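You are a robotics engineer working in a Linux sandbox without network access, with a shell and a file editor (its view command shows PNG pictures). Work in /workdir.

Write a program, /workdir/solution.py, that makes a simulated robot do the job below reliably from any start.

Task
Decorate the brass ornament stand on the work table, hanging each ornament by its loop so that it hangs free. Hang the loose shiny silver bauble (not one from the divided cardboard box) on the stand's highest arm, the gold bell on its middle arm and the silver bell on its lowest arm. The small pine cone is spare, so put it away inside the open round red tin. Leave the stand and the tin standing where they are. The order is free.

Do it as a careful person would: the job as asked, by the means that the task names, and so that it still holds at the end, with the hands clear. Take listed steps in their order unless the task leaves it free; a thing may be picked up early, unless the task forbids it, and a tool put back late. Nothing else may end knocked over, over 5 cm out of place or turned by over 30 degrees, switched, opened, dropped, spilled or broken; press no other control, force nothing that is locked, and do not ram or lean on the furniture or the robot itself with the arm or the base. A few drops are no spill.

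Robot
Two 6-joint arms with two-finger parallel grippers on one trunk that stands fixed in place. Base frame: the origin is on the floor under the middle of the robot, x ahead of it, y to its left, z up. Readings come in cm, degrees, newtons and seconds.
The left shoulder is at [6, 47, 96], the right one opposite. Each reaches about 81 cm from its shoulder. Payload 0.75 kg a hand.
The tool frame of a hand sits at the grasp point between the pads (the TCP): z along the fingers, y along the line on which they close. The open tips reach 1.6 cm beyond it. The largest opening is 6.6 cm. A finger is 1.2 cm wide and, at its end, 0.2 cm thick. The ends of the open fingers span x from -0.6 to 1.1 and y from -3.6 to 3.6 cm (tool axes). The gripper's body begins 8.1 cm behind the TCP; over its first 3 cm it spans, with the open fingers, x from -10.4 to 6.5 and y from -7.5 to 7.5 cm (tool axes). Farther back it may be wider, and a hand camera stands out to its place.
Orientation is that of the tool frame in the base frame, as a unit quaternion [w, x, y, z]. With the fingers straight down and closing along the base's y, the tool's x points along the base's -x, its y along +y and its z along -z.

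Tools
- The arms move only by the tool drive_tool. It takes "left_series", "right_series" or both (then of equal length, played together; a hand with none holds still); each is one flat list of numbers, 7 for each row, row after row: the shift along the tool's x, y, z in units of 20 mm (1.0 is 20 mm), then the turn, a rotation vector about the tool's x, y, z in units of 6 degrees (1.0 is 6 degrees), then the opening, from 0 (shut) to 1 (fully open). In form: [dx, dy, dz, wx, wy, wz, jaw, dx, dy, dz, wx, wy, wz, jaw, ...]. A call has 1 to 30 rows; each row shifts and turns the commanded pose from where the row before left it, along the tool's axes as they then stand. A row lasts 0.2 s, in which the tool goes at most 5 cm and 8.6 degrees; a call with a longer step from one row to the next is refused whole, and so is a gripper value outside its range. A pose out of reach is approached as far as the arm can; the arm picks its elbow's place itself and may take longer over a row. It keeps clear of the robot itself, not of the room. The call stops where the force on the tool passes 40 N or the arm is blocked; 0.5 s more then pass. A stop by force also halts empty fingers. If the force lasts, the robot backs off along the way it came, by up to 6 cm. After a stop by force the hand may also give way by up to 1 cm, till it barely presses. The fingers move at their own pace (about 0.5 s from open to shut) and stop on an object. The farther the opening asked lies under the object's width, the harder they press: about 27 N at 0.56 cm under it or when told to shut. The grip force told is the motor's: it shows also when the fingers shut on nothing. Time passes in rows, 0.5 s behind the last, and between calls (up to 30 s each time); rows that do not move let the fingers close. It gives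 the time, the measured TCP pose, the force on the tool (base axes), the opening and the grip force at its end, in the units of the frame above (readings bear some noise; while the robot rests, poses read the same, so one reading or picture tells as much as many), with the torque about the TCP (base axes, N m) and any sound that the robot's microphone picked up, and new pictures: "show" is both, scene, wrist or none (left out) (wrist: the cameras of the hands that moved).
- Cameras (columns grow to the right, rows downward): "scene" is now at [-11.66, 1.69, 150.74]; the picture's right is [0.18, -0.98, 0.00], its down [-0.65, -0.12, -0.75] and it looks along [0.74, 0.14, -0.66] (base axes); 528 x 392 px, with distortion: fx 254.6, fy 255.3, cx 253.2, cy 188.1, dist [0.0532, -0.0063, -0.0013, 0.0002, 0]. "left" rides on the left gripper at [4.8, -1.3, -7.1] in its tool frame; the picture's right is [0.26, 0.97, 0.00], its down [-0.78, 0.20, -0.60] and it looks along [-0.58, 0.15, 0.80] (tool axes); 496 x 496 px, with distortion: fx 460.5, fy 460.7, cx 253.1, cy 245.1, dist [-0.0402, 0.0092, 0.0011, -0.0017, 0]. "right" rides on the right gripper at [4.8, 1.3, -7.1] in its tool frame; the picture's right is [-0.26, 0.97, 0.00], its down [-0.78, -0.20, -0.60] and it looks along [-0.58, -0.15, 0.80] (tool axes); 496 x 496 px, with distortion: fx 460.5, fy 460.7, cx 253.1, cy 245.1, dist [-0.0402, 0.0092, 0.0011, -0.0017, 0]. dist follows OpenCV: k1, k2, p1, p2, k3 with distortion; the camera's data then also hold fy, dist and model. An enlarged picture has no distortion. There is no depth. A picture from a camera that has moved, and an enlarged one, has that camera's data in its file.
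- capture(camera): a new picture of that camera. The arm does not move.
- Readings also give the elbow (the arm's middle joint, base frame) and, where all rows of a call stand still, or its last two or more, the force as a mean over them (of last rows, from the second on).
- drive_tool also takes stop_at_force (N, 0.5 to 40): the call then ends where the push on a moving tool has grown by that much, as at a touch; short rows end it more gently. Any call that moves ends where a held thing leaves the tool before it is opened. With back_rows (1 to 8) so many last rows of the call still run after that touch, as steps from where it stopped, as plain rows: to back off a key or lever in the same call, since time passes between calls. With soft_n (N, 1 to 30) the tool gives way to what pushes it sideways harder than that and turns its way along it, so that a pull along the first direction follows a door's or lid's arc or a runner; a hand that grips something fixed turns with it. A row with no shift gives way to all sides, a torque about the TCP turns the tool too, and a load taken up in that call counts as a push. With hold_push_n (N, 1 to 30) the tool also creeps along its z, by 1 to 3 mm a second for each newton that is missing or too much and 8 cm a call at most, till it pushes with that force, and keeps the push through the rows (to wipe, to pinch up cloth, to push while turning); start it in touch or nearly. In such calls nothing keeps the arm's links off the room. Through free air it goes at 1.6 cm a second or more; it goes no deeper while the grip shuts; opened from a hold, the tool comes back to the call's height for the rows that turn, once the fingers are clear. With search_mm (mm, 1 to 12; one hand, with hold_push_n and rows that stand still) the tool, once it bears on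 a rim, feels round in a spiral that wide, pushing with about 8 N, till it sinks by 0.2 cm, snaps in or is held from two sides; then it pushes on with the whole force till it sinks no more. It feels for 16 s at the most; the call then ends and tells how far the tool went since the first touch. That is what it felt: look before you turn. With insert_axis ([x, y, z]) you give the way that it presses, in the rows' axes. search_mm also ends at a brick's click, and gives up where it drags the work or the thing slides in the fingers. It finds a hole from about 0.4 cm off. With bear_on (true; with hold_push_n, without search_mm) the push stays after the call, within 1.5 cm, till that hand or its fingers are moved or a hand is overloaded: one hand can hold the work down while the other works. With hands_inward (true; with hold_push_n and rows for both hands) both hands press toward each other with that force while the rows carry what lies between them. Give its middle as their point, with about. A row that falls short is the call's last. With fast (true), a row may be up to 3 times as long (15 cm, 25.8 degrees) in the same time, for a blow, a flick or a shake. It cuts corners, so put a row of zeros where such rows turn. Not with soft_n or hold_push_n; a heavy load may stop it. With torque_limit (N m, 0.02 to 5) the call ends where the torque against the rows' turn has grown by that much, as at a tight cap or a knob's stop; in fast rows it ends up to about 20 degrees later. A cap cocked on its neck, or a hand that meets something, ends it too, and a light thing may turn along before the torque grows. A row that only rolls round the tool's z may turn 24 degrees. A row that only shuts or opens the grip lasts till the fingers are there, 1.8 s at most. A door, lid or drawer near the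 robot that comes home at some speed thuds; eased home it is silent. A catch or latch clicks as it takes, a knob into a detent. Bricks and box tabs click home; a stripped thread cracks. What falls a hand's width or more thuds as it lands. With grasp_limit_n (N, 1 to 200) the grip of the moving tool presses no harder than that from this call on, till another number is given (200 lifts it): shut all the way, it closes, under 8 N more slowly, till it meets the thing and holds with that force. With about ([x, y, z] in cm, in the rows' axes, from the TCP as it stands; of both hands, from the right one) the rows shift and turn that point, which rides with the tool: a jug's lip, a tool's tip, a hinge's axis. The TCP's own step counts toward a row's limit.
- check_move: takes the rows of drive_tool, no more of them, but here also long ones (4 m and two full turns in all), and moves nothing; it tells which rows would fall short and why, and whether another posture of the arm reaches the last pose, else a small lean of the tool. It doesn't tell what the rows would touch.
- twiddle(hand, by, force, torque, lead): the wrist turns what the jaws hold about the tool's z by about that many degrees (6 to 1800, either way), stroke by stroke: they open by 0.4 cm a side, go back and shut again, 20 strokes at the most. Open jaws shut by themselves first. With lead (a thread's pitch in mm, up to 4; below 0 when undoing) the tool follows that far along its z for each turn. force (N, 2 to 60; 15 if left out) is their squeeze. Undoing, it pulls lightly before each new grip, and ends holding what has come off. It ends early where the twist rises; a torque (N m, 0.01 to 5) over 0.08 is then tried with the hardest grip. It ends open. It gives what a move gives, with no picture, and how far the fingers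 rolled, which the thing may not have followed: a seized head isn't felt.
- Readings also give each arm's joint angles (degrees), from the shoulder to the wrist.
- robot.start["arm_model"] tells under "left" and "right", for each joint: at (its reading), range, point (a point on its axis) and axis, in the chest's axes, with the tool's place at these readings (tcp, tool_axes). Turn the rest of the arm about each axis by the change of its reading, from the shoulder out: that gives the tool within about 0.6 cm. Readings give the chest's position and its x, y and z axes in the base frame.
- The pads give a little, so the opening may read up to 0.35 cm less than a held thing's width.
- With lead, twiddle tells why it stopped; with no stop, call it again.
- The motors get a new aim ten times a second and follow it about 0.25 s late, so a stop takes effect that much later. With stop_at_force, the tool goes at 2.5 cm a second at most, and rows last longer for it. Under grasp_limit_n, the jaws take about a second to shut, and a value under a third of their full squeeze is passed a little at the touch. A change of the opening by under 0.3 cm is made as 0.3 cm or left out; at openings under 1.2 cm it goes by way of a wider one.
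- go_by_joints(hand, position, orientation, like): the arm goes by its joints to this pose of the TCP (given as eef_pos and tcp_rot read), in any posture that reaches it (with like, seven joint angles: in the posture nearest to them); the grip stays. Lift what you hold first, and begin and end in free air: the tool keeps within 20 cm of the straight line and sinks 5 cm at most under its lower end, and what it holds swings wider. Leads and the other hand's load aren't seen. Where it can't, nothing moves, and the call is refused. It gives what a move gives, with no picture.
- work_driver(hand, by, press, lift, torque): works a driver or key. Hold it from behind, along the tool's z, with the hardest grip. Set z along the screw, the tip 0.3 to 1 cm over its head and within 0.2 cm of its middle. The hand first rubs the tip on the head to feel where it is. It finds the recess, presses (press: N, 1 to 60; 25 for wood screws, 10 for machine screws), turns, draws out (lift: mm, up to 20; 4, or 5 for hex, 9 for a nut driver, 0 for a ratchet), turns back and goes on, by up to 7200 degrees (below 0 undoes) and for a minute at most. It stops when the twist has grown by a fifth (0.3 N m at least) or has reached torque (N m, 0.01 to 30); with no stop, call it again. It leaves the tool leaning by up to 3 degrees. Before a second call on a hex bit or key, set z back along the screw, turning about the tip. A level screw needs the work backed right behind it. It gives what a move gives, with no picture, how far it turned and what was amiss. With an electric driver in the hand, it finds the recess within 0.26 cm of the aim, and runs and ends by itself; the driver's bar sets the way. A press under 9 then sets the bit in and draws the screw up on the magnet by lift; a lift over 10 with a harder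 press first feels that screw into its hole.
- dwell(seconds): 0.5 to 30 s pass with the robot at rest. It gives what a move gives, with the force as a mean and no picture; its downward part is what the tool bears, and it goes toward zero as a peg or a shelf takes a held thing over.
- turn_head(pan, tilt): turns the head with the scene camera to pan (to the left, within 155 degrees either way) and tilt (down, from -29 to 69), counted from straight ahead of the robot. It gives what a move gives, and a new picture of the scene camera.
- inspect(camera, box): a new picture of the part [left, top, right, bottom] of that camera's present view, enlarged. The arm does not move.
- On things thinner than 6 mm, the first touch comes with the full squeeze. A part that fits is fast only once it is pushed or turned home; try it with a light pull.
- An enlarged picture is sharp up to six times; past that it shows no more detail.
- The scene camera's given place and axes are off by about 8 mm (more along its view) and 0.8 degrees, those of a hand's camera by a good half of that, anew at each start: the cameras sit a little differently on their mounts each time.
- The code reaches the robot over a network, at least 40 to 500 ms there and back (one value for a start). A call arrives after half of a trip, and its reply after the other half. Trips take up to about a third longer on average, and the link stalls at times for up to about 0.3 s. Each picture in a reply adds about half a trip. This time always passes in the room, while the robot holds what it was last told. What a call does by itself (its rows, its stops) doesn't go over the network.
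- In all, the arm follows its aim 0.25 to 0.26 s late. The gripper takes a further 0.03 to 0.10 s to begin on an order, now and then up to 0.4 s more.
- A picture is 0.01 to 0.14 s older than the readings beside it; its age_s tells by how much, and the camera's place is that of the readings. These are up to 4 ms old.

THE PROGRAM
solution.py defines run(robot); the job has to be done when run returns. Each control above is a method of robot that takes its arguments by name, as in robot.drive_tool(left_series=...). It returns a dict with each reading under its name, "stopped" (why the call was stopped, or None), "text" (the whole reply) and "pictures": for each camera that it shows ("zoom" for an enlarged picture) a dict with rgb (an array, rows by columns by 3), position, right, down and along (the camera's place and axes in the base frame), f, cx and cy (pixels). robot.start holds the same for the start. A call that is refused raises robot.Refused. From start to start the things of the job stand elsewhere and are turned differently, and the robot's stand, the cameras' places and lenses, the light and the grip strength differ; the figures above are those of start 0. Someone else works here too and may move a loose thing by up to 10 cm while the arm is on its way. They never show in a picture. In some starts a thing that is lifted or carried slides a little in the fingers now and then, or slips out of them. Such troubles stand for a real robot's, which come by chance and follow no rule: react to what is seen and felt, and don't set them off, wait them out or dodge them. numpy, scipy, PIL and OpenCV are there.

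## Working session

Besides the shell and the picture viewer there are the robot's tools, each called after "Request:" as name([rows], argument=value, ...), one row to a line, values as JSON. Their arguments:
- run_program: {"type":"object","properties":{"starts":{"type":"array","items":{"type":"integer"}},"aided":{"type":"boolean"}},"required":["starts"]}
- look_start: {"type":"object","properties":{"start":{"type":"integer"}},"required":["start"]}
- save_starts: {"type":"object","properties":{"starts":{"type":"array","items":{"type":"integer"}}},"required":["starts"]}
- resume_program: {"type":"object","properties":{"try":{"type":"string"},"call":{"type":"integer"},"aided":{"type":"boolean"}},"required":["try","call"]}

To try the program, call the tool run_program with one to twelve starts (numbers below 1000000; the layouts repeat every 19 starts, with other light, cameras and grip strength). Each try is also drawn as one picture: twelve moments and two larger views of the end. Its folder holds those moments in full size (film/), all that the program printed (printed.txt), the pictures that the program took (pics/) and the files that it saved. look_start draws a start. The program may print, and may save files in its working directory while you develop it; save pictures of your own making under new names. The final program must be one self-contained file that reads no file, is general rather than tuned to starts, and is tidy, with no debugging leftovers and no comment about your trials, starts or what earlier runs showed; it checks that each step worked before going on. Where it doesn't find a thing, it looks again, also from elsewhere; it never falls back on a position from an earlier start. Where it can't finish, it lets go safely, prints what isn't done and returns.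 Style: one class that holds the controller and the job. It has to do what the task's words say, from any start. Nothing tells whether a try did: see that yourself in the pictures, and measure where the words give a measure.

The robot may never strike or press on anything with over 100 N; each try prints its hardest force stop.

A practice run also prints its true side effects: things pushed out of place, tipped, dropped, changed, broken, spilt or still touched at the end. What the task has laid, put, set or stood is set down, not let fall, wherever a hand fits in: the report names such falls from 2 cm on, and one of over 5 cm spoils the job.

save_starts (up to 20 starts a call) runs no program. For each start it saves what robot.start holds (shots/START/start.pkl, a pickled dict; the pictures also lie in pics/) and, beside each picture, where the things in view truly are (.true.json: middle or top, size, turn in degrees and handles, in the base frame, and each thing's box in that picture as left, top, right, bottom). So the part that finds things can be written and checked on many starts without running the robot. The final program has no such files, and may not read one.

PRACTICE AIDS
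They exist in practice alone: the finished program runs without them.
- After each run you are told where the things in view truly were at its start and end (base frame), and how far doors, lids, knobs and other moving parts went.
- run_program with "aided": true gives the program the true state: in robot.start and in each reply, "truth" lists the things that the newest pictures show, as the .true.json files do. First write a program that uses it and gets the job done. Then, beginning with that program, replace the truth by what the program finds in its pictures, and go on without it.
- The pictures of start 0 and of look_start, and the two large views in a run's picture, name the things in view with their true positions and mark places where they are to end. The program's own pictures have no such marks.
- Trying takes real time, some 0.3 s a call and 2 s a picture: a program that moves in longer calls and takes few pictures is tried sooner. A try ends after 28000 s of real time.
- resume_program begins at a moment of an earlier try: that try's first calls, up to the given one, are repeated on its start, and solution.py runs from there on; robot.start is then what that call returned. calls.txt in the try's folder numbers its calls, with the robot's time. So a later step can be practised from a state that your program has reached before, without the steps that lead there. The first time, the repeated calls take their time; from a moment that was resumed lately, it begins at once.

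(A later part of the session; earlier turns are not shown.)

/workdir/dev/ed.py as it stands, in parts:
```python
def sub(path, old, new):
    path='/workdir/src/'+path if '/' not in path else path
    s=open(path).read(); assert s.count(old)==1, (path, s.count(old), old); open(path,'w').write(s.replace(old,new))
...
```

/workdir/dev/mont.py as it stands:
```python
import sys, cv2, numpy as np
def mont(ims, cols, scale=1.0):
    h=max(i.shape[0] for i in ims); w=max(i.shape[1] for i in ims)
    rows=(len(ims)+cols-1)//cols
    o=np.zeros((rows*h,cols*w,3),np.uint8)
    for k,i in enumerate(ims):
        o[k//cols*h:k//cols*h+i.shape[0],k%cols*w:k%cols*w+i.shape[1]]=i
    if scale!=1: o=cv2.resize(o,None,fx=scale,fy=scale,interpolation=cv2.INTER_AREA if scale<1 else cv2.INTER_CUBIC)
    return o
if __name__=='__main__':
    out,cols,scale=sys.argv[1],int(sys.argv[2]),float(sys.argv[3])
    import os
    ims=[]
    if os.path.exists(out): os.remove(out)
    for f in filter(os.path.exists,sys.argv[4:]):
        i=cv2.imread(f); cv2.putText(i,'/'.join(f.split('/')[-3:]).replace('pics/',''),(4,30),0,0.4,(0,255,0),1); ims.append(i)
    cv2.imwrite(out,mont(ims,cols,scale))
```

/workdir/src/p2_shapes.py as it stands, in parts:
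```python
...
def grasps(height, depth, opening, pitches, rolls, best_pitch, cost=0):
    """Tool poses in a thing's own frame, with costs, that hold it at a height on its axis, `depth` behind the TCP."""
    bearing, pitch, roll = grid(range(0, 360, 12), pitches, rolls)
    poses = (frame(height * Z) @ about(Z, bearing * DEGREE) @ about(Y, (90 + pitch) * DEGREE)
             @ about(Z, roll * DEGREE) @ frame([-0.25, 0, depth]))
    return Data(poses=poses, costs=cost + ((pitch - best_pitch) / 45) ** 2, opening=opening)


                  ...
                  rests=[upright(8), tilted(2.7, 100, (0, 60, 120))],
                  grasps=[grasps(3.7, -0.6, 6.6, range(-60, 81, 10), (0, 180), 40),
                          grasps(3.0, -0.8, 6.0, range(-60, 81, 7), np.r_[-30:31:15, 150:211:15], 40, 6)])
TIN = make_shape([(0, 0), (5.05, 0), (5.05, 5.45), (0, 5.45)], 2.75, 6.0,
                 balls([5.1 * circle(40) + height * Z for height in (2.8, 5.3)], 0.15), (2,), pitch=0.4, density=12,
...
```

```bash
cd /workdir && sed -i 's/grasps=\[grasps(3.7, -0.6, 6.6, range(-60, 81, 10), (0, 180), 40),/grasps=[grasps(2.8, -0.6, 6.6, range(-60, 81, 10), (0, 180), 40),/' src/p2_shapes.py && dev/build.sh hooks && sed -n 1,60p dev/mc.py && OMP_NUM_THREADS=1 timeout 550 python3 dev/mock2.py 0 1 4 5 6 13 14 && grep "plan pine" /tmp/mock/log.txt | cut -c1-150
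```

```text
1684 solution.py
# planner Monte Carlo: python3 dev/mc.py mode count seed
import sys,pickle,json,time,glob,numpy as np
exec(''.join(open(f).read() for f in sorted(glob.glob('/workdir/src/p[1-7]*.py'))))
src=open('/workdir/dev/lib.py').read(); exec(src[src.index('NAMES='):])
np.set_printoptions(linewidth=200,suppress=True,precision=1)
LAY=json.load(open('/workdir/dev/layouts.json'))
start=pickle.load(open('/workdir/shots/0/start.pkl','rb'))
def make(n):
    j=Decorator(Data(start=start)); T=true_poses(LAY[str(n)]); S=T['stand']; j.state[STAND_POSE]=[*S[:3,3],spin_of(S)[2]]
    for t in j.things: t.pose=T[t.name]
    j.homes=[j.spot_under(t.shape,t.pose) for t in j.things]
    for h in OTHER:
        P=links(h,PARKED)[2]; j.reading[h+'_eef_pos']=place_of(P); j.reading[h+'_tcp_rot']=np.roll(Rotation.from_matrix(P[:3,:3]).as_quat(),1)
    return j
def put(j,t):
    t.pose=j.stand()@ARMS[t.arm]@frame([HANG_AT,0,-HANG_DEPTH],np.pi/2*Z)@frame(-t.shape.loop*Z) if t.arm else j.tin.pose
    t.placed=t.done=True
def case(mode,seed):
    R=np.random.default_rng(seed); n=seed%19; j=make(n); k=(seed//19)%4; t=j.ornaments[k]
    for o in j.ornaments[:k]: put(j,o)
    if mode=='plain': return j,t,n
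    if mode in ('last','droplast'):
        for o in j.ornaments[k+1:]: put(j,o)
        if mode=='last': return j,t,n
    home=j.spot_under(t.shape,t.pose); pole=place_of(j.stand())
    goal=np.r_[(apply(j.stand()@ARMS[t.arm],13*X) if t.arm else place_of(j.tin.pose))[:2],home[2]]
    for _ in range(500):
        a=R.uniform(0,2*np.pi); d=np.array([np.cos(a),np.sin(a),0])
        if mode=='moved':
            P=frame(d*R.uniform(4,10))@t.pose
        else:
            s=home+(goal-home)*R.uniform(0,1)+d*R.uniform(0,7); rests=t.shape.rests[R.integers(2) if t.shape.ball else 1]
            P=resting_at(t.shape,about(Z,R.uniform(0,7))@rests[R.integers(len(rests))][None],s)[0]
        c=carried(P,solid_of(t.shape)); O=j.clutter(t); m=apply(P,t.shape.middle)-pole
        if m@[-.707,.707,0]<11 and m@[-.707,-.707,0]<25 and (norm(c[:,None,:3]-O[:,:3],axis=-1)-c[:,3:]-O[:,3]).min()>(1 if mode=='moved' else -.3) and norm(apply(P,t.shape.middle)[:2]-place_of(j.tin.pose)[:2])>7: break
    t.pose=P; return j,t,n
def solve_case(j,t):
    steps=''
    for step in range(3):
        p=j.plan(t,OTHER)
        if not p: return steps+'X',None
        final=p.goals.final
        steps+='%s%.0f '%(p.hand[0],p.cost)
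        if final: return steps,p
        t.pose=frame(-0.3*Z)@p.goal
    return steps+'X',None
if __name__=='__main__':
    mode=sys.argv[1]; a,b=int(sys.argv[2]),int(sys.argv[3]); res={}; t0=time.time()
    for seed in range(a,b):
        j,t,n=case(mode,seed); P=t.pose; c=time.time(); s,p=solve_case(j,t)
        res.setdefault(t.name,[]).append(s)
        if 'X' in s: print(seed,t.name,s,apply(P,t.shape.middle),'rel',apply(P,t.shape.middle)[:2]-place_of(j.stand())[:2],'axis',P[:3,2],'%.0fs'%(time.time()-c),flush=True)
    for k,v in res.items(): print(k,'|'.join(x.strip() for x in v))
    print('cpu',round(time.time()-t0))
mock 0 calls 109 pics 35 sim s 286 cpu 14.6 []
mock 1 calls 118 pics 35 sim s 301 cpu 10.4 []
mock 4 calls 118 pics 33 sim s 307 cpu 14.4 []
mock 5 calls 106 pics 33 sim s 282 cpu 14.5 []
mock 6 calls 116 pics 37 sim s 279 cpu 17.6 []
mock 13 calls 115 pics 37 sim s 277 cpu 16.3 []
mock 14 calls 125 pics 43 sim s 301 cpu 11.9 []
 181.0 c66 plan pine cone right True cost 9.5 | pick head 98 pitch 80 yz 0.00 xz -0.17 | goal head 39 pitch 80 yz 0.00 xz -0.17 tilt 0  hold [-0.1  0.
 187.1 c68 plan pine cone right True cost 9.5 | pick head 98 pitch 80 yz 0.00 xz -0.17 | goal head 39 pitch 80 yz 0.00 xz -0.17 tilt 0  hold [-0.1  0.
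 194.3 c73 plan pine cone right True cost 19.2 | pick head 20 pitch 52 yz 0.00 xz -0.62 | goal head 30 pitch 52 yz 0.00 xz -0.62 tilt 0  hold [-0.1 -0
 201.0 c75 plan pine cone right True cost 19.2 | pick head 20 pitch 52 yz 0.00 xz -0.62 | goal head 30 pitch 52 yz 0.00 xz -0.62 tilt 0  hold [-0.1 -0
 202.8 c74 plan pine cone right True cost 7.3 | pick head 111 pitch 80 yz 0.00 xz -0.17 | goal head 96 pitch 80 yz 0.00 xz -0.17 tilt 0  hold [ 0.1 -0
 208.5 c76 plan pine cone right True cost 7.3 | pick head 111 pitch 80 yz 0.00 xz -0.17 | goal head 96 pitch 80 yz 0.00 xz -0.17 tilt 0  hold [ 0.1 -0
 177.5 c63 plan pine cone right True cost 7.4 | pick head 71 pitch 80 yz 0.00 xz -0.17 | goal head 39 pitch 80 yz 0.00 xz -0.17 tilt 0  hold [-0.1 -0.
 183.8 c65 plan pine cone right True cost 7.4 | pick head 71 pitch 80 yz 0.00 xz -0.17 | goal head 39 pitch 80 yz 0.00 xz -0.17 tilt 0  hold [-0.1 -0.
 179.9 c73 plan pine cone right True cost 7.4 | pick head 107 pitch 80 yz 0.00 xz -0.17 | goal head 84 pitch 80 yz 0.00 xz -0.17 tilt 0  hold [-0.1  0
 186.0 c75 plan pine cone right True cost 7.4 | pick head 107 pitch 80 yz 0.00 xz -0.17 | goal head 84 pitch 80 yz 0.00 xz -0.17 tilt 0  hold [-0.1  0
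 179.9 c73 plan pine cone right True cost 7.5 | pick head -1 pitch 80 yz 0.00 xz -0.17 | goal head -6 pitch 80 yz 0.00 xz -0.17 tilt 0  hold [ 0.1 -0.
 185.6 c75 plan pine cone right True cost 7.5 | pick head -1 pitch 80 yz 0.00 xz -0.17 | goal head -6 pitch 80 yz 0.00 xz -0.17 tilt 0  hold [ 0.1 -0.
 193.9 c70 plan pine cone right True cost 9.3 | pick head 61 pitch 70 yz 0.00 xz -0.34 | goal head 39 pitch 70 yz 0.00 xz -0.34 tilt 0  hold [-0.   0.
 200.0 c72 plan pine cone right True cost 9.3 | pick head 61 pitch 70 yz 0.00 xz -0.34 | goal head 39 pitch 70 yz 0.00 xz -0.34 tilt 0  hold [-0.   0.
```

```bash
cd /workdir && cat > v/e4.py <<'EOF'
import sys; sys.path.insert(0,'/workdir/dev')
from ed import sub
sub('src/p2_shapes.py', '''np.r_[-30:31:15, 150:211:15], 40, 6)])
''', '''np.r_[-30:31:15, 150:211:15], 40, 6),
                          grasps(3.7, -0.6, 6.6, range(-60, 81, 10), (0, 180), 40, 6)])
''')
EOF
python3 v/e4.py; dev/build.sh hooks; (OMP_NUM_THREADS=1 timeout 550 python3 dev/mc.py drop 38 57 > v/m1.txt 2>&1; OMP_NUM_THREADS=1 timeout 300 python3 dev/mc.py moved 38 57 >> v/m1.txt 2>&1 &) & OMP_NUM_THREADS=1 timeout 550 python3 dev/mock2.py $(seq 0 18) | grep -v "\[\]$"; grep "plan pine" /tmp/mock/log.txt | awk 'NR%2==0' | sed 's/.*cone//; s/yz[^|]*|/|/; s/yz.*tilt/tilt/; s/ q .*//' ; cat v/m1.txt
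```

```text
1685 solution.py
 right True cost 9.5 | pick head 98 pitch 80 | goal head 39 pitch 80 tilt 0  hold [-0.1  0.1  3.4]
 right True cost 16.6 | pick head 68 pitch 50 | goal head 33 pitch 50 tilt 0  hold [ 0.1 -0.2  4.3]
 right True cost 7.4 | pick head 99 pitch 80 | goal head 69 pitch 80 tilt 0  hold [ 0.1 -0.1  3.4]
 right True cost 7.7 | pick head 105 pitch 80 | goal head 66 pitch 80 tilt 0  hold [-0.1  0.1  3.4]
 right True cost 7.3 | pick head 111 pitch 80 | goal head 96 pitch 80 tilt 0  hold [ 0.1 -0.1  3.4]
 right True cost 7.4 | pick head 71 pitch 80 | goal head 39 pitch 80 tilt 0  hold [-0.1 -0.1  3.4]
 right True cost 7.4 | pick head 107 pitch 80 | goal head 84 pitch 80 tilt 0  hold [-0.1  0.1  3.4]
 right True cost 11.0 | pick head 18 pitch 60 | goal head 3 pitch 60 tilt 0  hold [-0.1 -0.1  3.4]
 right True cost 11.9 | pick head 61 pitch 60 | goal head 30 pitch 60 tilt 0  hold [ 0.1 -0.   3.4]
 right True cost 8.0 | pick head 96 pitch 80 | goal head 54 pitch 80 tilt 0  hold [-0.1  0.1  3.4]
 right True cost 7.7 | pick head 22 pitch 80 | goal head 15 pitch 80 tilt 0  hold [-0.1 -0.1  3.4]
 right True cost 7.5 | pick head 89 pitch 80 | goal head 69 pitch 80 tilt 0  hold [0.1 0.1 3.4]
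 right True cost 7.9 | pick head 90 pitch 80 | goal head 36 pitch 80 tilt 0  hold [0.1 0.1 3.4]
 right True cost 7.5 | pick head -1 pitch 80 | goal head -6 pitch 80 tilt 0  hold [ 0.1 -0.1  3.4]
 right True cost 9.3 | pick head 61 pitch 70 | goal head 39 pitch 70 tilt 0  hold [-0.   0.   3.4]
 right True cost 7.5 | pick head 104 pitch 80 | goal head 63 pitch 80 tilt 0  hold [0.1 0.1 3.4]
 right True cost 7.5 | pick head 109 pitch 80 | goal head 72 pitch 80 tilt 0  hold [ 0.1 -0.1  3.4]
 right True cost 8.1 | pick head 63 pitch 80 | goal head 30 pitch 80 tilt 0  hold [ 0.1 -0.1  3.4]
 right True cost 8.5 | pick head 29 pitch 80 | goal head 21 pitch 80 tilt 0  hold [ 0.1 -0.1  3.4]
```

```bash
cd /workdir && sleep 60; cat v/m1.txt
```

```text
(no output)
```

```bash
cd /workdir && sleep 120; cat v/m1.txt; ps aux | grep mc.py | head -3
```

```text
pine cone r11 r10|r10 r16|r13 r15 r7|r14 r7|r30|r14 r29|r30|r10 r11|r10 r12|r31|r15 r16 r8|r20 r30|r17 r11 r8|r11 r8|r27 r9|r15 r7|r33|r12 l17 r8|r33
cpu 381
pine cone r10|r17|r7|r7|r8|r8|r7|r11|r12|r8|r8|r8|r9|r7|r10|r8|r11|r10|r8
cpu 40
agent    10578  0.0  0.0   4320  2656 ?        S    22:32   0:00 grep mc.py
```

Request:
run_program(starts=[149,134,58,157,158,159,160,161,162,163,164,165])

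```text
start 149: the program ran to its end; ended at 431 s after 148 calls; force stops 0; side effects: none; picture: runs/020_start149/film.png
truly, at the start (base frame, cm): shiny silver bauble middle [69.3, 21.3, 78.1], turned 135.0 degrees; top arm of the stand top [48.8, 3.5, 109.2], turned -135.0 degrees; gold bell ornament middle [58.0, 12.7, 80.6], turned 135.0 degrees; middle arm of the stand top [56.1, 5.2, 102.2], turned 160.0 degrees; silver bell ornament middle [38.9, -6.4, 80.6], turned 135.0 degrees; low arm of the stand top [47.2, -3.8, 96.2], turned -70.0 degrees; pine cone ornament middle [37.1, -14.6, 81.0], turned 157.0 degrees; round tin middle [55.0, -27.4, 78.7], turned -81.0 degrees
truly, at the end (base frame, cm): shiny silver bauble middle [48.0, 4.3, 104.2], turned 31.0 degrees; top arm of the stand top [48.8, 3.5, 109.2], turned -135.0 degrees; gold bell ornament middle [56.5, 6.0, 98.0], turned 130.0 degrees; middle arm of the stand top [56.1, 5.2, 102.2], turned 160.0 degrees; silver bell ornament middle [47.0, -3.6, 92.2], turned 118.0 degrees; low arm of the stand top [47.2, -3.8, 96.2], turned -70.0 degrees; pine cone ornament middle [54.8, -27.4, 81.4], turned 126.0 degrees; round tin middle [55.0, -27.4, 78.7], turned -80.0 degrees
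truly, parts that move: right back drawer slides from 0 (shut) to 320 (open) mm: 0 at the start, 0 to 0 on the way, 0 at the end

start 134: the program ran to its end; ended at 405 s after 155 calls; force stops 0; side effects: none; picture: runs/020_start134/film.png
truly, at the start (base frame, cm): shiny silver bauble middle [76.4, 28.3, 78.1], turned 135.0 degrees; top arm of the stand top [55.9, 10.6, 109.2], turned -135.0 degrees; gold bell ornament middle [69.2, 18.5, 80.6], turned 126.0 degrees; middle arm of the stand top [63.2, 12.2, 102.2], turned 160.0 degrees; silver bell ornament middle [46.0, 0.7, 80.6], turned 135.0 degrees; low arm of the stand top [54.2, 3.3, 96.2], turned -70.0 degrees; pine cone ornament middle [48.5, -7.6, 81.0], turned -40.0 degrees; round tin middle [68.0, -15.4, 78.7], turned 118.0 degrees
truly, at the end (base frame, cm): shiny silver bauble middle [54.8, 11.7, 104.2], turned 41.0 degrees; top arm of the stand top [55.9, 10.6, 109.2], turned -135.0 degrees; gold bell ornament middle [63.4, 12.9, 98.0], turned 126.0 degrees; middle arm of the stand top [63.2, 12.2, 102.2], turned 160.0 degrees; silver bell ornament middle [53.2, 2.9, 92.0], turned 142.0 degrees; low arm of the stand top [54.2, 3.3, 96.2], turned -70.0 degrees; pine cone ornament middle [67.7, -15.7, 81.4], turned -76.0 degrees; round tin middle [68.0, -15.4, 78.7], turned 118.0 degrees
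truly, parts that move: right back drawer slides from 0 (shut) to 320 (open) mm: 0 at the start, 0 to 0 on the way, 0 at the end

start 58: the program ran to its end; ended at 490 s after 193 calls; force stops 0; side effects: none; picture: runs/020_start58/film.png
truly, at the start (base frame, cm): shiny silver bauble middle [76.4, 28.3, 78.1], turned 135.0 degrees; top arm of the stand top [55.9, 10.6, 109.2], turned -135.0 degrees; gold bell ornament middle [69.2, 18.5, 80.6], turned 126.0 degrees; middle arm of the stand top [63.2, 12.2, 102.2], turned 160.0 degrees; silver bell ornament middle [46.0, 0.7, 80.6], turned 135.0 degrees; low arm of the stand top [54.2, 3.3, 96.2], turned -70.0 degrees; pine cone ornament middle [48.5, -7.6, 81.0], turned -40.0 degrees; round tin middle [68.0, -15.4, 78.7], turned 118.0 degrees
truly, at the end (base frame, cm): shiny silver bauble middle [55.6, 11.1, 104.2], turned 40.0 degrees; top arm of the stand top [55.9, 10.7, 109.2], turned -135.0 degrees; gold bell ornament middle [63.6, 13.1, 98.0], turned 143.0 degrees; middle arm of the stand top [63.3, 12.4, 102.2], turned 160.0 degrees; silver bell ornament middle [54.0, 3.3, 92.0], turned 115.0 degrees; low arm of the stand top [54.3, 3.4, 96.2], turned -70.0 degrees; pine cone ornament middle [68.0, -15.6, 81.4], turned -90.0 degrees; round tin middle [68.0, -15.4, 78.7], turned 118.0 degrees
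truly, parts that move: right back drawer slides from 0 (shut) to 320 (open) mm: 0 at the start, 0 to 0 on the way, 0 at the end
gold bell: the left arm stopped: stopped in row 12 (left hand): the held thing left the tool; the commanded pose is now the measured one
silver bell: the right arm stopped: stopped in row 7 (right hand): the held thing left the tool; the commanded pose is now the measured one

start 157: the program ran to its end; ended at 379 s after 147 calls; force stops 0; side effects: none; picture: runs/020_start157/film.png
truly, at the start (base frame, cm): shiny silver bauble middle [69.3, 21.3, 78.1], turned 135.0 degrees; top arm of the stand top [48.8, 3.5, 109.2], turned -135.0 degrees; gold bell ornament middle [58.0, 12.7, 80.6], turned 135.0 degrees; middle arm of the stand top [56.1, 5.2, 102.2], turned 160.0 degrees; silver bell ornament middle [38.5, -7.2, 80.6], turned 68.0 degrees; low arm of the stand top [47.2, -3.8, 96.2], turned -70.0 degrees; pine cone ornament middle [34.9, -14.4, 81.0], turned -133.0 degrees; round tin middle [47.7, -24.0, 78.7], turned 11.0 degrees; brass ornament stand middle [52.5, -0.2, 95.2], turned -45.0 degrees
truly, at the end (base frame, cm): shiny silver bauble middle [48.2, 4.2, 104.3], turned 21.0 degrees; top arm of the stand top [48.8, 3.5, 109.2], turned -135.0 degrees; gold bell ornament middle [56.4, 6.0, 98.0], turned 130.0 degrees; middle arm of the stand top [56.1, 5.2, 102.2], turned 160.0 degrees; silver bell ornament middle [47.1, -3.8, 92.0], turned 99.0 degrees; low arm of the stand top [47.2, -3.8, 96.2], turned -70.0 degrees; pine cone ornament middle [47.6, -23.8, 81.4], turned -139.0 degrees; round tin middle [47.7, -24.0, 78.7], turned 11.0 degrees
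truly, parts that move: right back drawer slides from 0 (shut) to 320 (open) mm: 0 at the start, 0 to 0 on the way, 0 at the end

start 158: the program ran to its end; ended at 421 s after 149 calls; force stops 0; side effects: none; picture: runs/020_start158/film.png
truly, at the start (base frame, cm): shiny silver bauble middle [65.8, 17.7, 78.1], turned 135.0 degrees; top arm of the stand top [45.3, 0.0, 109.2], turned -135.0 degrees; gold bell ornament middle [54.4, 9.2, 80.6], turned 135.0 degrees; middle arm of the stand top [52.6, 1.6, 102.2], turned 160.0 degrees; silver bell ornament middle [35.4, -9.9, 80.6], turned 135.0 degrees; low arm of the stand top [43.6, -7.3, 96.2], turned -70.0 degrees; pine cone ornament middle [30.5, -19.0, 81.0], turned -37.0 degrees; round tin middle [43.1, -26.0, 78.7], turned -7.0 degrees; brass ornament stand middle [49.0, -3.7, 95.2], turned -45.0 degrees
truly, at the end (base frame, cm): shiny silver bauble middle [44.8, 0.4, 104.3], turned 22.0 degrees; top arm of the stand top [45.3, 0.0, 109.2], turned -135.0 degrees; gold bell ornament middle [52.9, 2.6, 98.0], turned 131.0 degrees; middle arm of the stand top [52.6, 1.6, 102.2], turned 160.0 degrees; silver bell ornament middle [43.4, -7.2, 92.2], turned 120.0 degrees; low arm of the stand top [43.6, -7.3, 96.2], turned -70.0 degrees; pine cone ornament middle [42.8, -25.9, 81.4], turned -67.0 degrees; round tin middle [43.1, -26.0, 78.7], turned -7.0 degrees
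truly, parts that move: right back drawer slides from 0 (shut) to 320 (open) mm: 0 at the start, 0 to 0 on the way, 0 at the end

start 159: the program ran to its end; ended at 453 s after 158 calls; force stops 0; side effects: none; picture: runs/020_start159/film.png
truly, at the start (base frame, cm): shiny silver bauble middle [76.4, 28.3, 78.1], turned 135.0 degrees; top arm of the stand top [55.9, 10.6, 109.2], turned -135.0 degrees; gold bell ornament middle [65.1, 19.8, 80.6], turned 135.0 degrees; middle arm of the stand top [63.2, 12.2, 102.2], turned 160.0 degrees; silver bell ornament middle [45.8, -1.1, 80.6], turned -170.0 degrees; low arm of the stand top [54.2, 3.3, 96.2], turned -70.0 degrees; pine cone ornament middle [42.0, -9.1, 81.0], turned -30.0 degrees; round tin middle [65.1, -22.3, 78.7], turned 35.0 degrees
truly, at the end (base frame, cm): shiny silver bauble middle [55.0, 11.5, 104.2], turned 54.0 degrees; top arm of the stand top [55.9, 10.6, 109.2], turned -135.0 degrees; gold bell ornament middle [63.3, 12.4, 98.0], turned 146.0 degrees; middle arm of the stand top [63.2, 12.2, 102.2], turned 160.0 degrees; silver bell ornament middle [53.9, 3.3, 92.2], turned 117.0 degrees; low arm of the stand top [54.2, 3.3, 96.2], turned -70.0 degrees; pine cone ornament middle [65.1, -22.3, 81.4], turned -44.0 degrees; round tin middle [65.1, -22.3, 78.7], turned 35.0 degrees
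truly, parts that move: right back drawer slides from 0 (shut) to 320 (open) mm: 0 at the start, 0 to 0 on the way, 0 at the end

start 160: the program ran to its end; ended at 532 s after 172 calls; force stops 0; side effects: none; picture: runs/020_start160/film.png
truly, at the start (base frame, cm): shiny silver bauble middle [76.4, 28.3, 78.1], turned 135.0 degrees; top arm of the stand top [55.9, 10.6, 109.2], turned -135.0 degrees; gold bell ornament middle [65.1, 22.6, 80.6], turned -129.0 degrees; middle arm of the stand top [63.2, 12.2, 102.2], turned 160.0 degrees; silver bell ornament middle [46.0, 0.7, 80.6], turned 135.0 degrees; low arm of the stand top [54.2, 3.3, 96.2], turned -70.0 degrees; pine cone ornament middle [48.2, -6.9, 81.0], turned -119.0 degrees; round tin middle [65.3, -16.8, 78.7], turned 83.0 degrees
truly, at the end (base frame, cm): shiny silver bauble middle [55.4, 11.1, 104.2], turned 50.0 degrees; top arm of the stand top [55.9, 10.6, 109.2], turned -135.0 degrees; gold bell ornament middle [63.2, 12.3, 98.0], turned 126.0 degrees; middle arm of the stand top [63.2, 12.2, 102.2], turned 160.0 degrees; silver bell ornament middle [53.3, 3.0, 92.0], turned 133.0 degrees; low arm of the stand top [54.2, 3.3, 96.2], turned -70.0 degrees; pine cone ornament middle [61.6, -17.2, 81.3], turned -151.0 degrees; round tin middle [65.3, -16.8, 78.7], turned 83.0 degrees
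truly, parts that move: right back drawer slides from 0 (shut) to 320 (open) mm: 0 at the start, 0 to 0 on the way, 0 at the end

start 161: the program ran to its end; ended at 428 s after 152 calls; force stops 0; side effects: none; picture: runs/020_start161/film.png
truly, at the start (base frame, cm): shiny silver bauble middle [69.3, 21.3, 78.1], turned 135.0 degrees; top arm of the stand top [48.8, 3.5, 109.2], turned -135.0 degrees; gold bell ornament middle [58.0, 12.7, 80.6], turned 135.0 degrees; middle arm of the stand top [56.1, 5.2, 102.2], turned 160.0 degrees; silver bell ornament middle [39.0, -8.6, 80.6], turned 29.0 degrees; low arm of the stand top [47.2, -3.8, 96.2], turned -70.0 degrees; pine cone ornament middle [35.4, -15.0, 81.0], turned -48.0 degrees; round tin middle [55.6, -20.6, 78.7], turned 53.0 degrees; brass ornament stand middle [52.5, -0.2, 95.2], turned -45.0 degrees
truly, at the end (base frame, cm): shiny silver bauble middle [48.3, 4.0, 104.2], turned 31.0 degrees; top arm of the stand top [48.8, 3.5, 109.2], turned -135.0 degrees; gold bell ornament middle [56.5, 6.1, 98.0], turned 128.0 degrees; middle arm of the stand top [56.1, 5.2, 102.2], turned 160.0 degrees; silver bell ornament middle [47.1, -3.8, 92.0], turned 98.0 degrees; low arm of the stand top [47.2, -3.8, 96.2], turned -70.0 degrees; pine cone ornament middle [56.0, -20.5, 81.4], turned -117.0 degrees; round tin middle [55.6, -20.6, 78.7], turned 53.0 degrees
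truly, parts that move: right back drawer slides from 0 (shut) to 320 (open) mm: 0 at the start, 0 to 0 on the way, 0 at the end

start 162: the program ran to its end; ended at 406 s after 160 calls; force stops 0; side effects: none; picture: runs/020_start162/film.png
truly, at the start (base frame, cm): shiny silver bauble middle [76.4, 28.3, 78.1], turned 135.0 degrees; top arm of the stand top [55.9, 10.6, 109.2], turned -135.0 degrees; gold bell ornament middle [66.4, 20.3, 80.6], turned 126.0 degrees; middle arm of the stand top [63.2, 12.2, 102.2], turned 160.0 degrees; silver bell ornament middle [47.3, -3.3, 80.6], turned -123.0 degrees; low arm of the stand top [54.2, 3.3, 96.2], turned -70.0 degrees; pine cone ornament middle [47.9, -14.4, 81.0], turned 142.0 degrees; round tin middle [59.4, -23.8, 78.7], turned 70.0 degrees
truly, at the end (base frame, cm): shiny silver bauble middle [55.0, 11.4, 104.2], turned 45.0 degrees; top arm of the stand top [55.9, 10.6, 109.2], turned -135.0 degrees; gold bell ornament middle [63.4, 12.7, 98.0], turned 148.0 degrees; middle arm of the stand top [63.2, 12.2, 102.2], turned 160.0 degrees; silver bell ornament middle [53.9, 3.1, 92.0], turned -76.0 degrees; low arm of the stand top [54.2, 3.3, 96.2], turned -70.0 degrees; pine cone ornament middle [59.2, -23.6, 81.4], turned 152.0 degrees; round tin middle [59.3, -23.7, 78.7], turned 71.0 degrees
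truly, parts that move: right back drawer slides from 0 (shut) to 320 (open) mm: 0 at the start, 0 to 0 on the way, 0 at the end

start 163: the program ran to its end; ended at 468 s after 170 calls; force stops 0; side effects: none; picture: runs/020_start163/film.png
truly, at the start (base frame, cm): shiny silver bauble middle [76.4, 28.3, 78.1], turned 135.0 degrees; top arm of the stand top [55.9, 10.6, 109.2], turned -135.0 degrees; gold bell ornament middle [65.8, 21.8, 80.6], turned 43.0 degrees; middle arm of the stand top [63.2, 12.2, 102.2], turned 160.0 degrees; silver bell ornament middle [46.0, 0.7, 80.6], turned 135.0 degrees; low arm of the stand top [54.2, 3.3, 96.2], turned -70.0 degrees; pine cone ornament middle [44.6, -8.1, 81.0], turned 65.0 degrees; round tin middle [57.5, -23.0, 78.7], turned -173.0 degrees
truly, at the end (base frame, cm): shiny silver bauble middle [55.6, 11.3, 104.2], turned 47.0 degrees; top arm of the stand top [56.1, 10.8, 109.2], turned -136.0 degrees; gold bell ornament middle [63.9, 13.4, 98.0], turned -63.0 degrees; middle arm of the stand top [63.4, 12.3, 102.2], turned 159.0 degrees; silver bell ornament middle [53.9, 3.3, 92.0], turned 128.0 degrees; low arm of the stand top [54.3, 3.5, 96.2], turned -71.0 degrees; pine cone ornament middle [57.6, -23.1, 81.4], turned 42.0 degrees; round tin middle [57.5, -23.0, 78.7], turned -173.0 degrees
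truly, parts that move: right back drawer slides from 0 (shut) to 320 (open) mm: 0 at the start, 0 to 0 on the way, 0 at the end

start 164: the program ran to its end; ended at 428 s after 171 calls; force stops 0; side effects: none; picture: runs/020_start164/film.png
truly, at the start (base frame, cm): shiny silver bauble middle [72.9, 24.8, 78.1], turned 135.0 degrees; top arm of the stand top [52.3, 7.1, 109.2], turned -135.0 degrees; gold bell ornament middle [61.5, 16.3, 80.6], turned 135.0 degrees; middle arm of the stand top [59.7, 8.7, 102.2], turned 160.0 degrees; silver bell ornament middle [41.9, -3.5, 80.6], turned 27.0 degrees; low arm of the stand top [50.7, -0.3, 96.2], turned -70.0 degrees; pine cone ornament middle [39.2, -12.0, 81.0], turned 54.0 degrees; round tin middle [59.8, -26.1, 78.7], turned 26.0 degrees
truly, at the end (base frame, cm): shiny silver bauble middle [51.9, 7.5, 104.2], turned 29.0 degrees; top arm of the stand top [52.3, 7.1, 109.2], turned -135.0 degrees; gold bell ornament middle [60.2, 10.1, 98.0], turned 116.0 degrees; middle arm of the stand top [59.7, 8.7, 102.2], turned 160.0 degrees; silver bell ornament middle [50.2, -0.5, 92.0], turned 85.0 degrees; low arm of the stand top [50.7, -0.3, 96.2], turned -70.0 degrees; pine cone ornament middle [59.8, -26.0, 81.4], turned 14.0 degrees; round tin middle [59.8, -26.1, 78.7], turned 26.0 degrees
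truly, parts that move: right back drawer slides from 0 (shut) to 320 (open) mm: 0 at the start, 0 to 0 on the way, 0 at the end
silver bell: the silver bell is not where it was

start 165: the program ran to its end; ended at 426 s after 151 calls; force stops 0; side effects: none; picture: runs/020_start165/film.png
truly, at the start (base frame, cm): shiny silver bauble middle [65.8, 17.7, 78.1], turned 135.0 degrees; top arm of the stand top [45.3, 0.0, 109.2], turned -135.0 degrees; gold bell ornament middle [54.4, 9.2, 80.6], turned 135.0 degrees; middle arm of the stand top [52.6, 1.6, 102.2], turned 160.0 degrees; silver bell ornament middle [35.4, -9.9, 80.6], turned 135.0 degrees; low arm of the stand top [43.6, -7.3, 96.2], turned -70.0 degrees; pine cone ornament middle [34.6, -19.4, 81.0], turned 35.0 degrees; round tin middle [51.6, -29.3, 78.7], turned -87.0 degrees; brass ornament stand middle [49.0, -3.7, 95.2], turned -45.0 degrees
truly, at the end (base frame, cm): shiny silver bauble middle [44.7, 0.6, 104.2], turned 44.0 degrees; top arm of the stand top [45.3, 0.0, 109.2], turned -135.0 degrees; gold bell ornament middle [52.9, 2.3, 98.0], turned 122.0 degrees; middle arm of the stand top [52.6, 1.6, 102.2], turned 160.0 degrees; silver bell ornament middle [43.8, -7.0, 92.2], turned 122.0 degrees; low arm of the stand top [43.6, -7.3, 96.2], turned -70.0 degrees; pine cone ornament middle [51.7, -29.1, 81.4], turned 14.0 degrees; round tin middle [51.6, -29.3, 78.7], turned -87.0 degrees
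truly, parts that move: right back drawer slides from 0 (shut) to 320 (open) mm: 0 at the start, 0 to 0 on the way, 0 at the end
```

```bash
cd /workdir && grep -n "handle\|!!\|STOPPED\|surveyed\|plan \|jaw\|stow\|set_down" runs/020_start160/log.txt | cut -c1-200 | sed -n '12,200p'; ls runs/020_start160/pics | tail -8; ls runs/020_start160/film
```

```text
134: 291.3 c85   jaw left 0 -> 5.86 12.2
153: 328.3 c97   jaw left 6.6 -> 6.6 0.0
163: 351.7 c106 surveyed [('tin', 'seen'), ('silver bauble', 'done'), ('pine cone', 'seen'), ('silver bell', 'seen')]
164: 351.7 c106 handle pine cone
165: 351.7 c106 plan pine cone right True cost 12.2 | pick head 59 pitch 59 yz -0.01 xz -0.51 | goal head 30 pitch 60 yz 0.00 xz -0.50 tilt 0  hold [-0.1  0.   3.4] q [ 40.  42.  84.  21.  27. -34.] [
170: 372.3 c110 plan pine cone right True cost 12.2 | pick head 68 pitch 59 yz -0.01 xz -0.51 | goal head 30 pitch 60 yz 0.00 xz -0.50 tilt 0  hold [-0.1  0.   3.4] q [ 39.  43.  82.  28.  32. -48.] [
178: 391.7 c117   jaw right 0 -> 4.62 11.6
180: 394.6 c118 stow right pine cone
182: 398.5 c121   locate 68 stow TIN share 0.77 wire 0.00 seen 1.00 n 1 d [-0.1  0.   0.1 -0.  -0.4 -2.1]
183: 398.5 c121   locate 69 stow TIN share 0.74 wire 0.00 seen 0.65 n 2 d [-0.   0.   0.  -0.   0.   0.3]
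185: 401.9 c124   locate 70 stow TIN share 0.83 wire 0.00 seen 0.84 n 1 d [-0.1 -0.   0.1 -0.5 -0.  -1.4]
186: 401.9 c124   locate 71 stow TIN share 0.82 wire 0.00 seen 0.57 n 2 d [-0.   0.   0.1 -0.2 -0.2 -0.1]
187: 401.9 c124 set_down right pine cone
193: 415.2 c129   jaw right 5.91 -> 5.92 0.0
196: 428.4 c132   jaw right 6.6 -> 6.6 0.3
201: 428.4 c136 surveyed [('tin', 'seen'), ('pine cone', 'done'), ('silver bell', 'seen')]
202: 428.4 c136 handle silver bell
203: 428.4 c136 plan silver bell right True cost 4.7 | pick head 27 pitch 37 yz -0.00 xz -0.80 | goal head 13 pitch 28 yz 0.02 xz -0.88 tilt 10 yaw 10 hold [-0.1 -0.4  3.1] q [ 57.  48.  84. -93.  25.
206: 442.1 c139 plan silver bell right True cost 4.7 | pick head 27 pitch 37 yz -0.01 xz -0.80 | goal head 13 pitch 28 yz 0.02 xz -0.88 tilt 10 yaw 10 hold [-0.1 -0.4  3.1] q [ 57.  49.  83. -93.  24.
215: 469.0 c147   jaw right 0 -> 3.71 12.1
233: 491.4 c156   jaw right 6.6 -> 6.6 0.1
241: 513.8 c165 surveyed [('tin', 'seen'), ('silver bell', 'done')]
253: 531.8 c172 surveyed [('tin', 'seen'), ('gold bell', 'done'), ('silver bauble', 'done'), ('pine cone', 'done'), ('silver bell', 'done')]
203_zoom.json
203_zoom.png
204_zoom.json
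204_zoom.png
205_zoom.json
205_zoom.png
207_left.json
207_left.png
00_0s.png
01_43s.png
02_74s.png
03_92s.png
04_120s.png
05_151s.png
06_199s.png
07_241s.png
08_313s.png
09_372s.png
10_465s.png
11_532s.png
```

```bash
cd /workdir && sed -n '178,200p' runs/020_start160/log.txt | cut -c1-180; cd runs/020_start160; python3 ../../dev/mont.py ../../v/a.jpg 3 0.8 pics/20[2-5]_zoom.png o070_0*.jpg o071_1*.jpg
```

```text
 391.7 c117   jaw right 0 -> 4.62 11.6
 394.6 c118     follow right 1.5 dq [-0.  -7.2 -1.8 -6.1  8.3  7.5] err [ 0.06  0.32  0.09  0.56  0.08 -0.87] tcp [-0.2   0.08 -0.34] w 4.62
 394.6 c118 stow right pine cone
 398.5 c119     follow right 3.0 dq [-12.7  15.2 -35.3 -19.6  14.8  39.2] err [-0.08  0.09  0.02 -0.08  0.06  0.01] tcp [ 0.02 -0.11 -0.13] w 4.62
 398.5 c121   locate 68 stow TIN share 0.77 wire 0.00 seen 1.00 n 1 d [-0.1  0.   0.1 -0.  -0.4 -2.1]
 398.5 c121   locate 69 stow TIN share 0.74 wire 0.00 seen 0.65 n 2 d [-0.   0.   0.  -0.   0.   0.3]
 401.9 c122     follow right 3.0 dq [ 0.1  0.5  2.5  0.2 -3.1 -0.2] err [-0.06 -0.01 -0.17  0.33 -0.33 -0.26] tcp [0.14 0.09 0.19] w 4.61
 401.9 c124   locate 70 stow TIN share 0.83 wire 0.00 seen 0.84 n 1 d [-0.1 -0.   0.1 -0.5 -0.  -1.4]
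 401.9 c124   locate 71 stow TIN share 0.82 wire 0.00 seen 0.57 n 2 d [-0.   0.   0.1 -0.2 -0.2 -0.1]
 401.9 c124 set_down right pine cone
 405.4 c125     follow right 0.8 dq [ 0.1 -0.5  0.9 -0.3  0.2  0.2] err [-0.03  0.11 -0.68 -0.11  0.27  0.02] tcp [0.18 0.02 0.3 ] w 4.61
 407.2 c126     follow right 0.8 dq [ 0.  -0.1  0.7  0.1 -0.3 -0. ] err [ 0.05 -0.2   0.27 -0.09 -0.04  0.2 ] tcp [-0.07 -0.01  0.06] w 4.61
 411.0 c127     follow right 0.8 dq [-0.   4.4  3.4  0.7 -7.8 -1. ] err [ 0.12 -0.29  0.44  0.31  0.01 -0.07] tcp [-0.21  0.13  0.04] w 4.61
 412.9 c128     follow right 0.8 dq [-0.1  0.3 -0.4 -0.3 -0.   0.1] err [ 0.04  0.18 -0.03  0.03  0.19  0.16] tcp [-0.1   0.01 -0.22] w 4.61
 412.9 c128 let_go right pine cone
 415.2 c129   jaw right 5.91 -> 5.92 0.0
 419.2 c130     follow right 0.8 dq [ -0.4 -12.3  12.3   0.5   0.2  -0.8] err [ 0.15 -0.36  0.4  -0.41 -0.85  0.18] tcp [0.09 0.1  0.27] w 5.92
 426.1 c131     follow right 4.0 dq [-51.1 -68.2  20.2  -3.6  52.1   3.8] err [ 0.46 -0.13  0.36 -0.26  0.5   0.43] tcp [-0.16  0.21 -0.23] w 5.92
 428.4 c132   jaw right 6.6 -> 6.6 0.3
 428.4 c136   locate 72 learn_from_stand STAND share 0.85 wire 0.79 seen 1.00 n 1 d [ 0.   0.  -0.  -0.  -0.  -0.1]
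 428.4 c136   learn scene True offs  mount [ 0.63 -0.77  0.29  0.05 -0.95 -0.14] stand [ 60.93   6.07  76.1  135.39]
 428.4 c136   locate 73 confirm TIN share 0.82 wire 0.00 seen 1.00 n 1 at [ 65.55 -16.39  76.12] axis [ 0. -0.  1.]
 428.4 c136   locate 74 confirm BELL share 0.63 wire 0.73 seen 1.00 n 1 at [45.97  0.99 76.15] axis [-0.01 -0.    1.  ]
```

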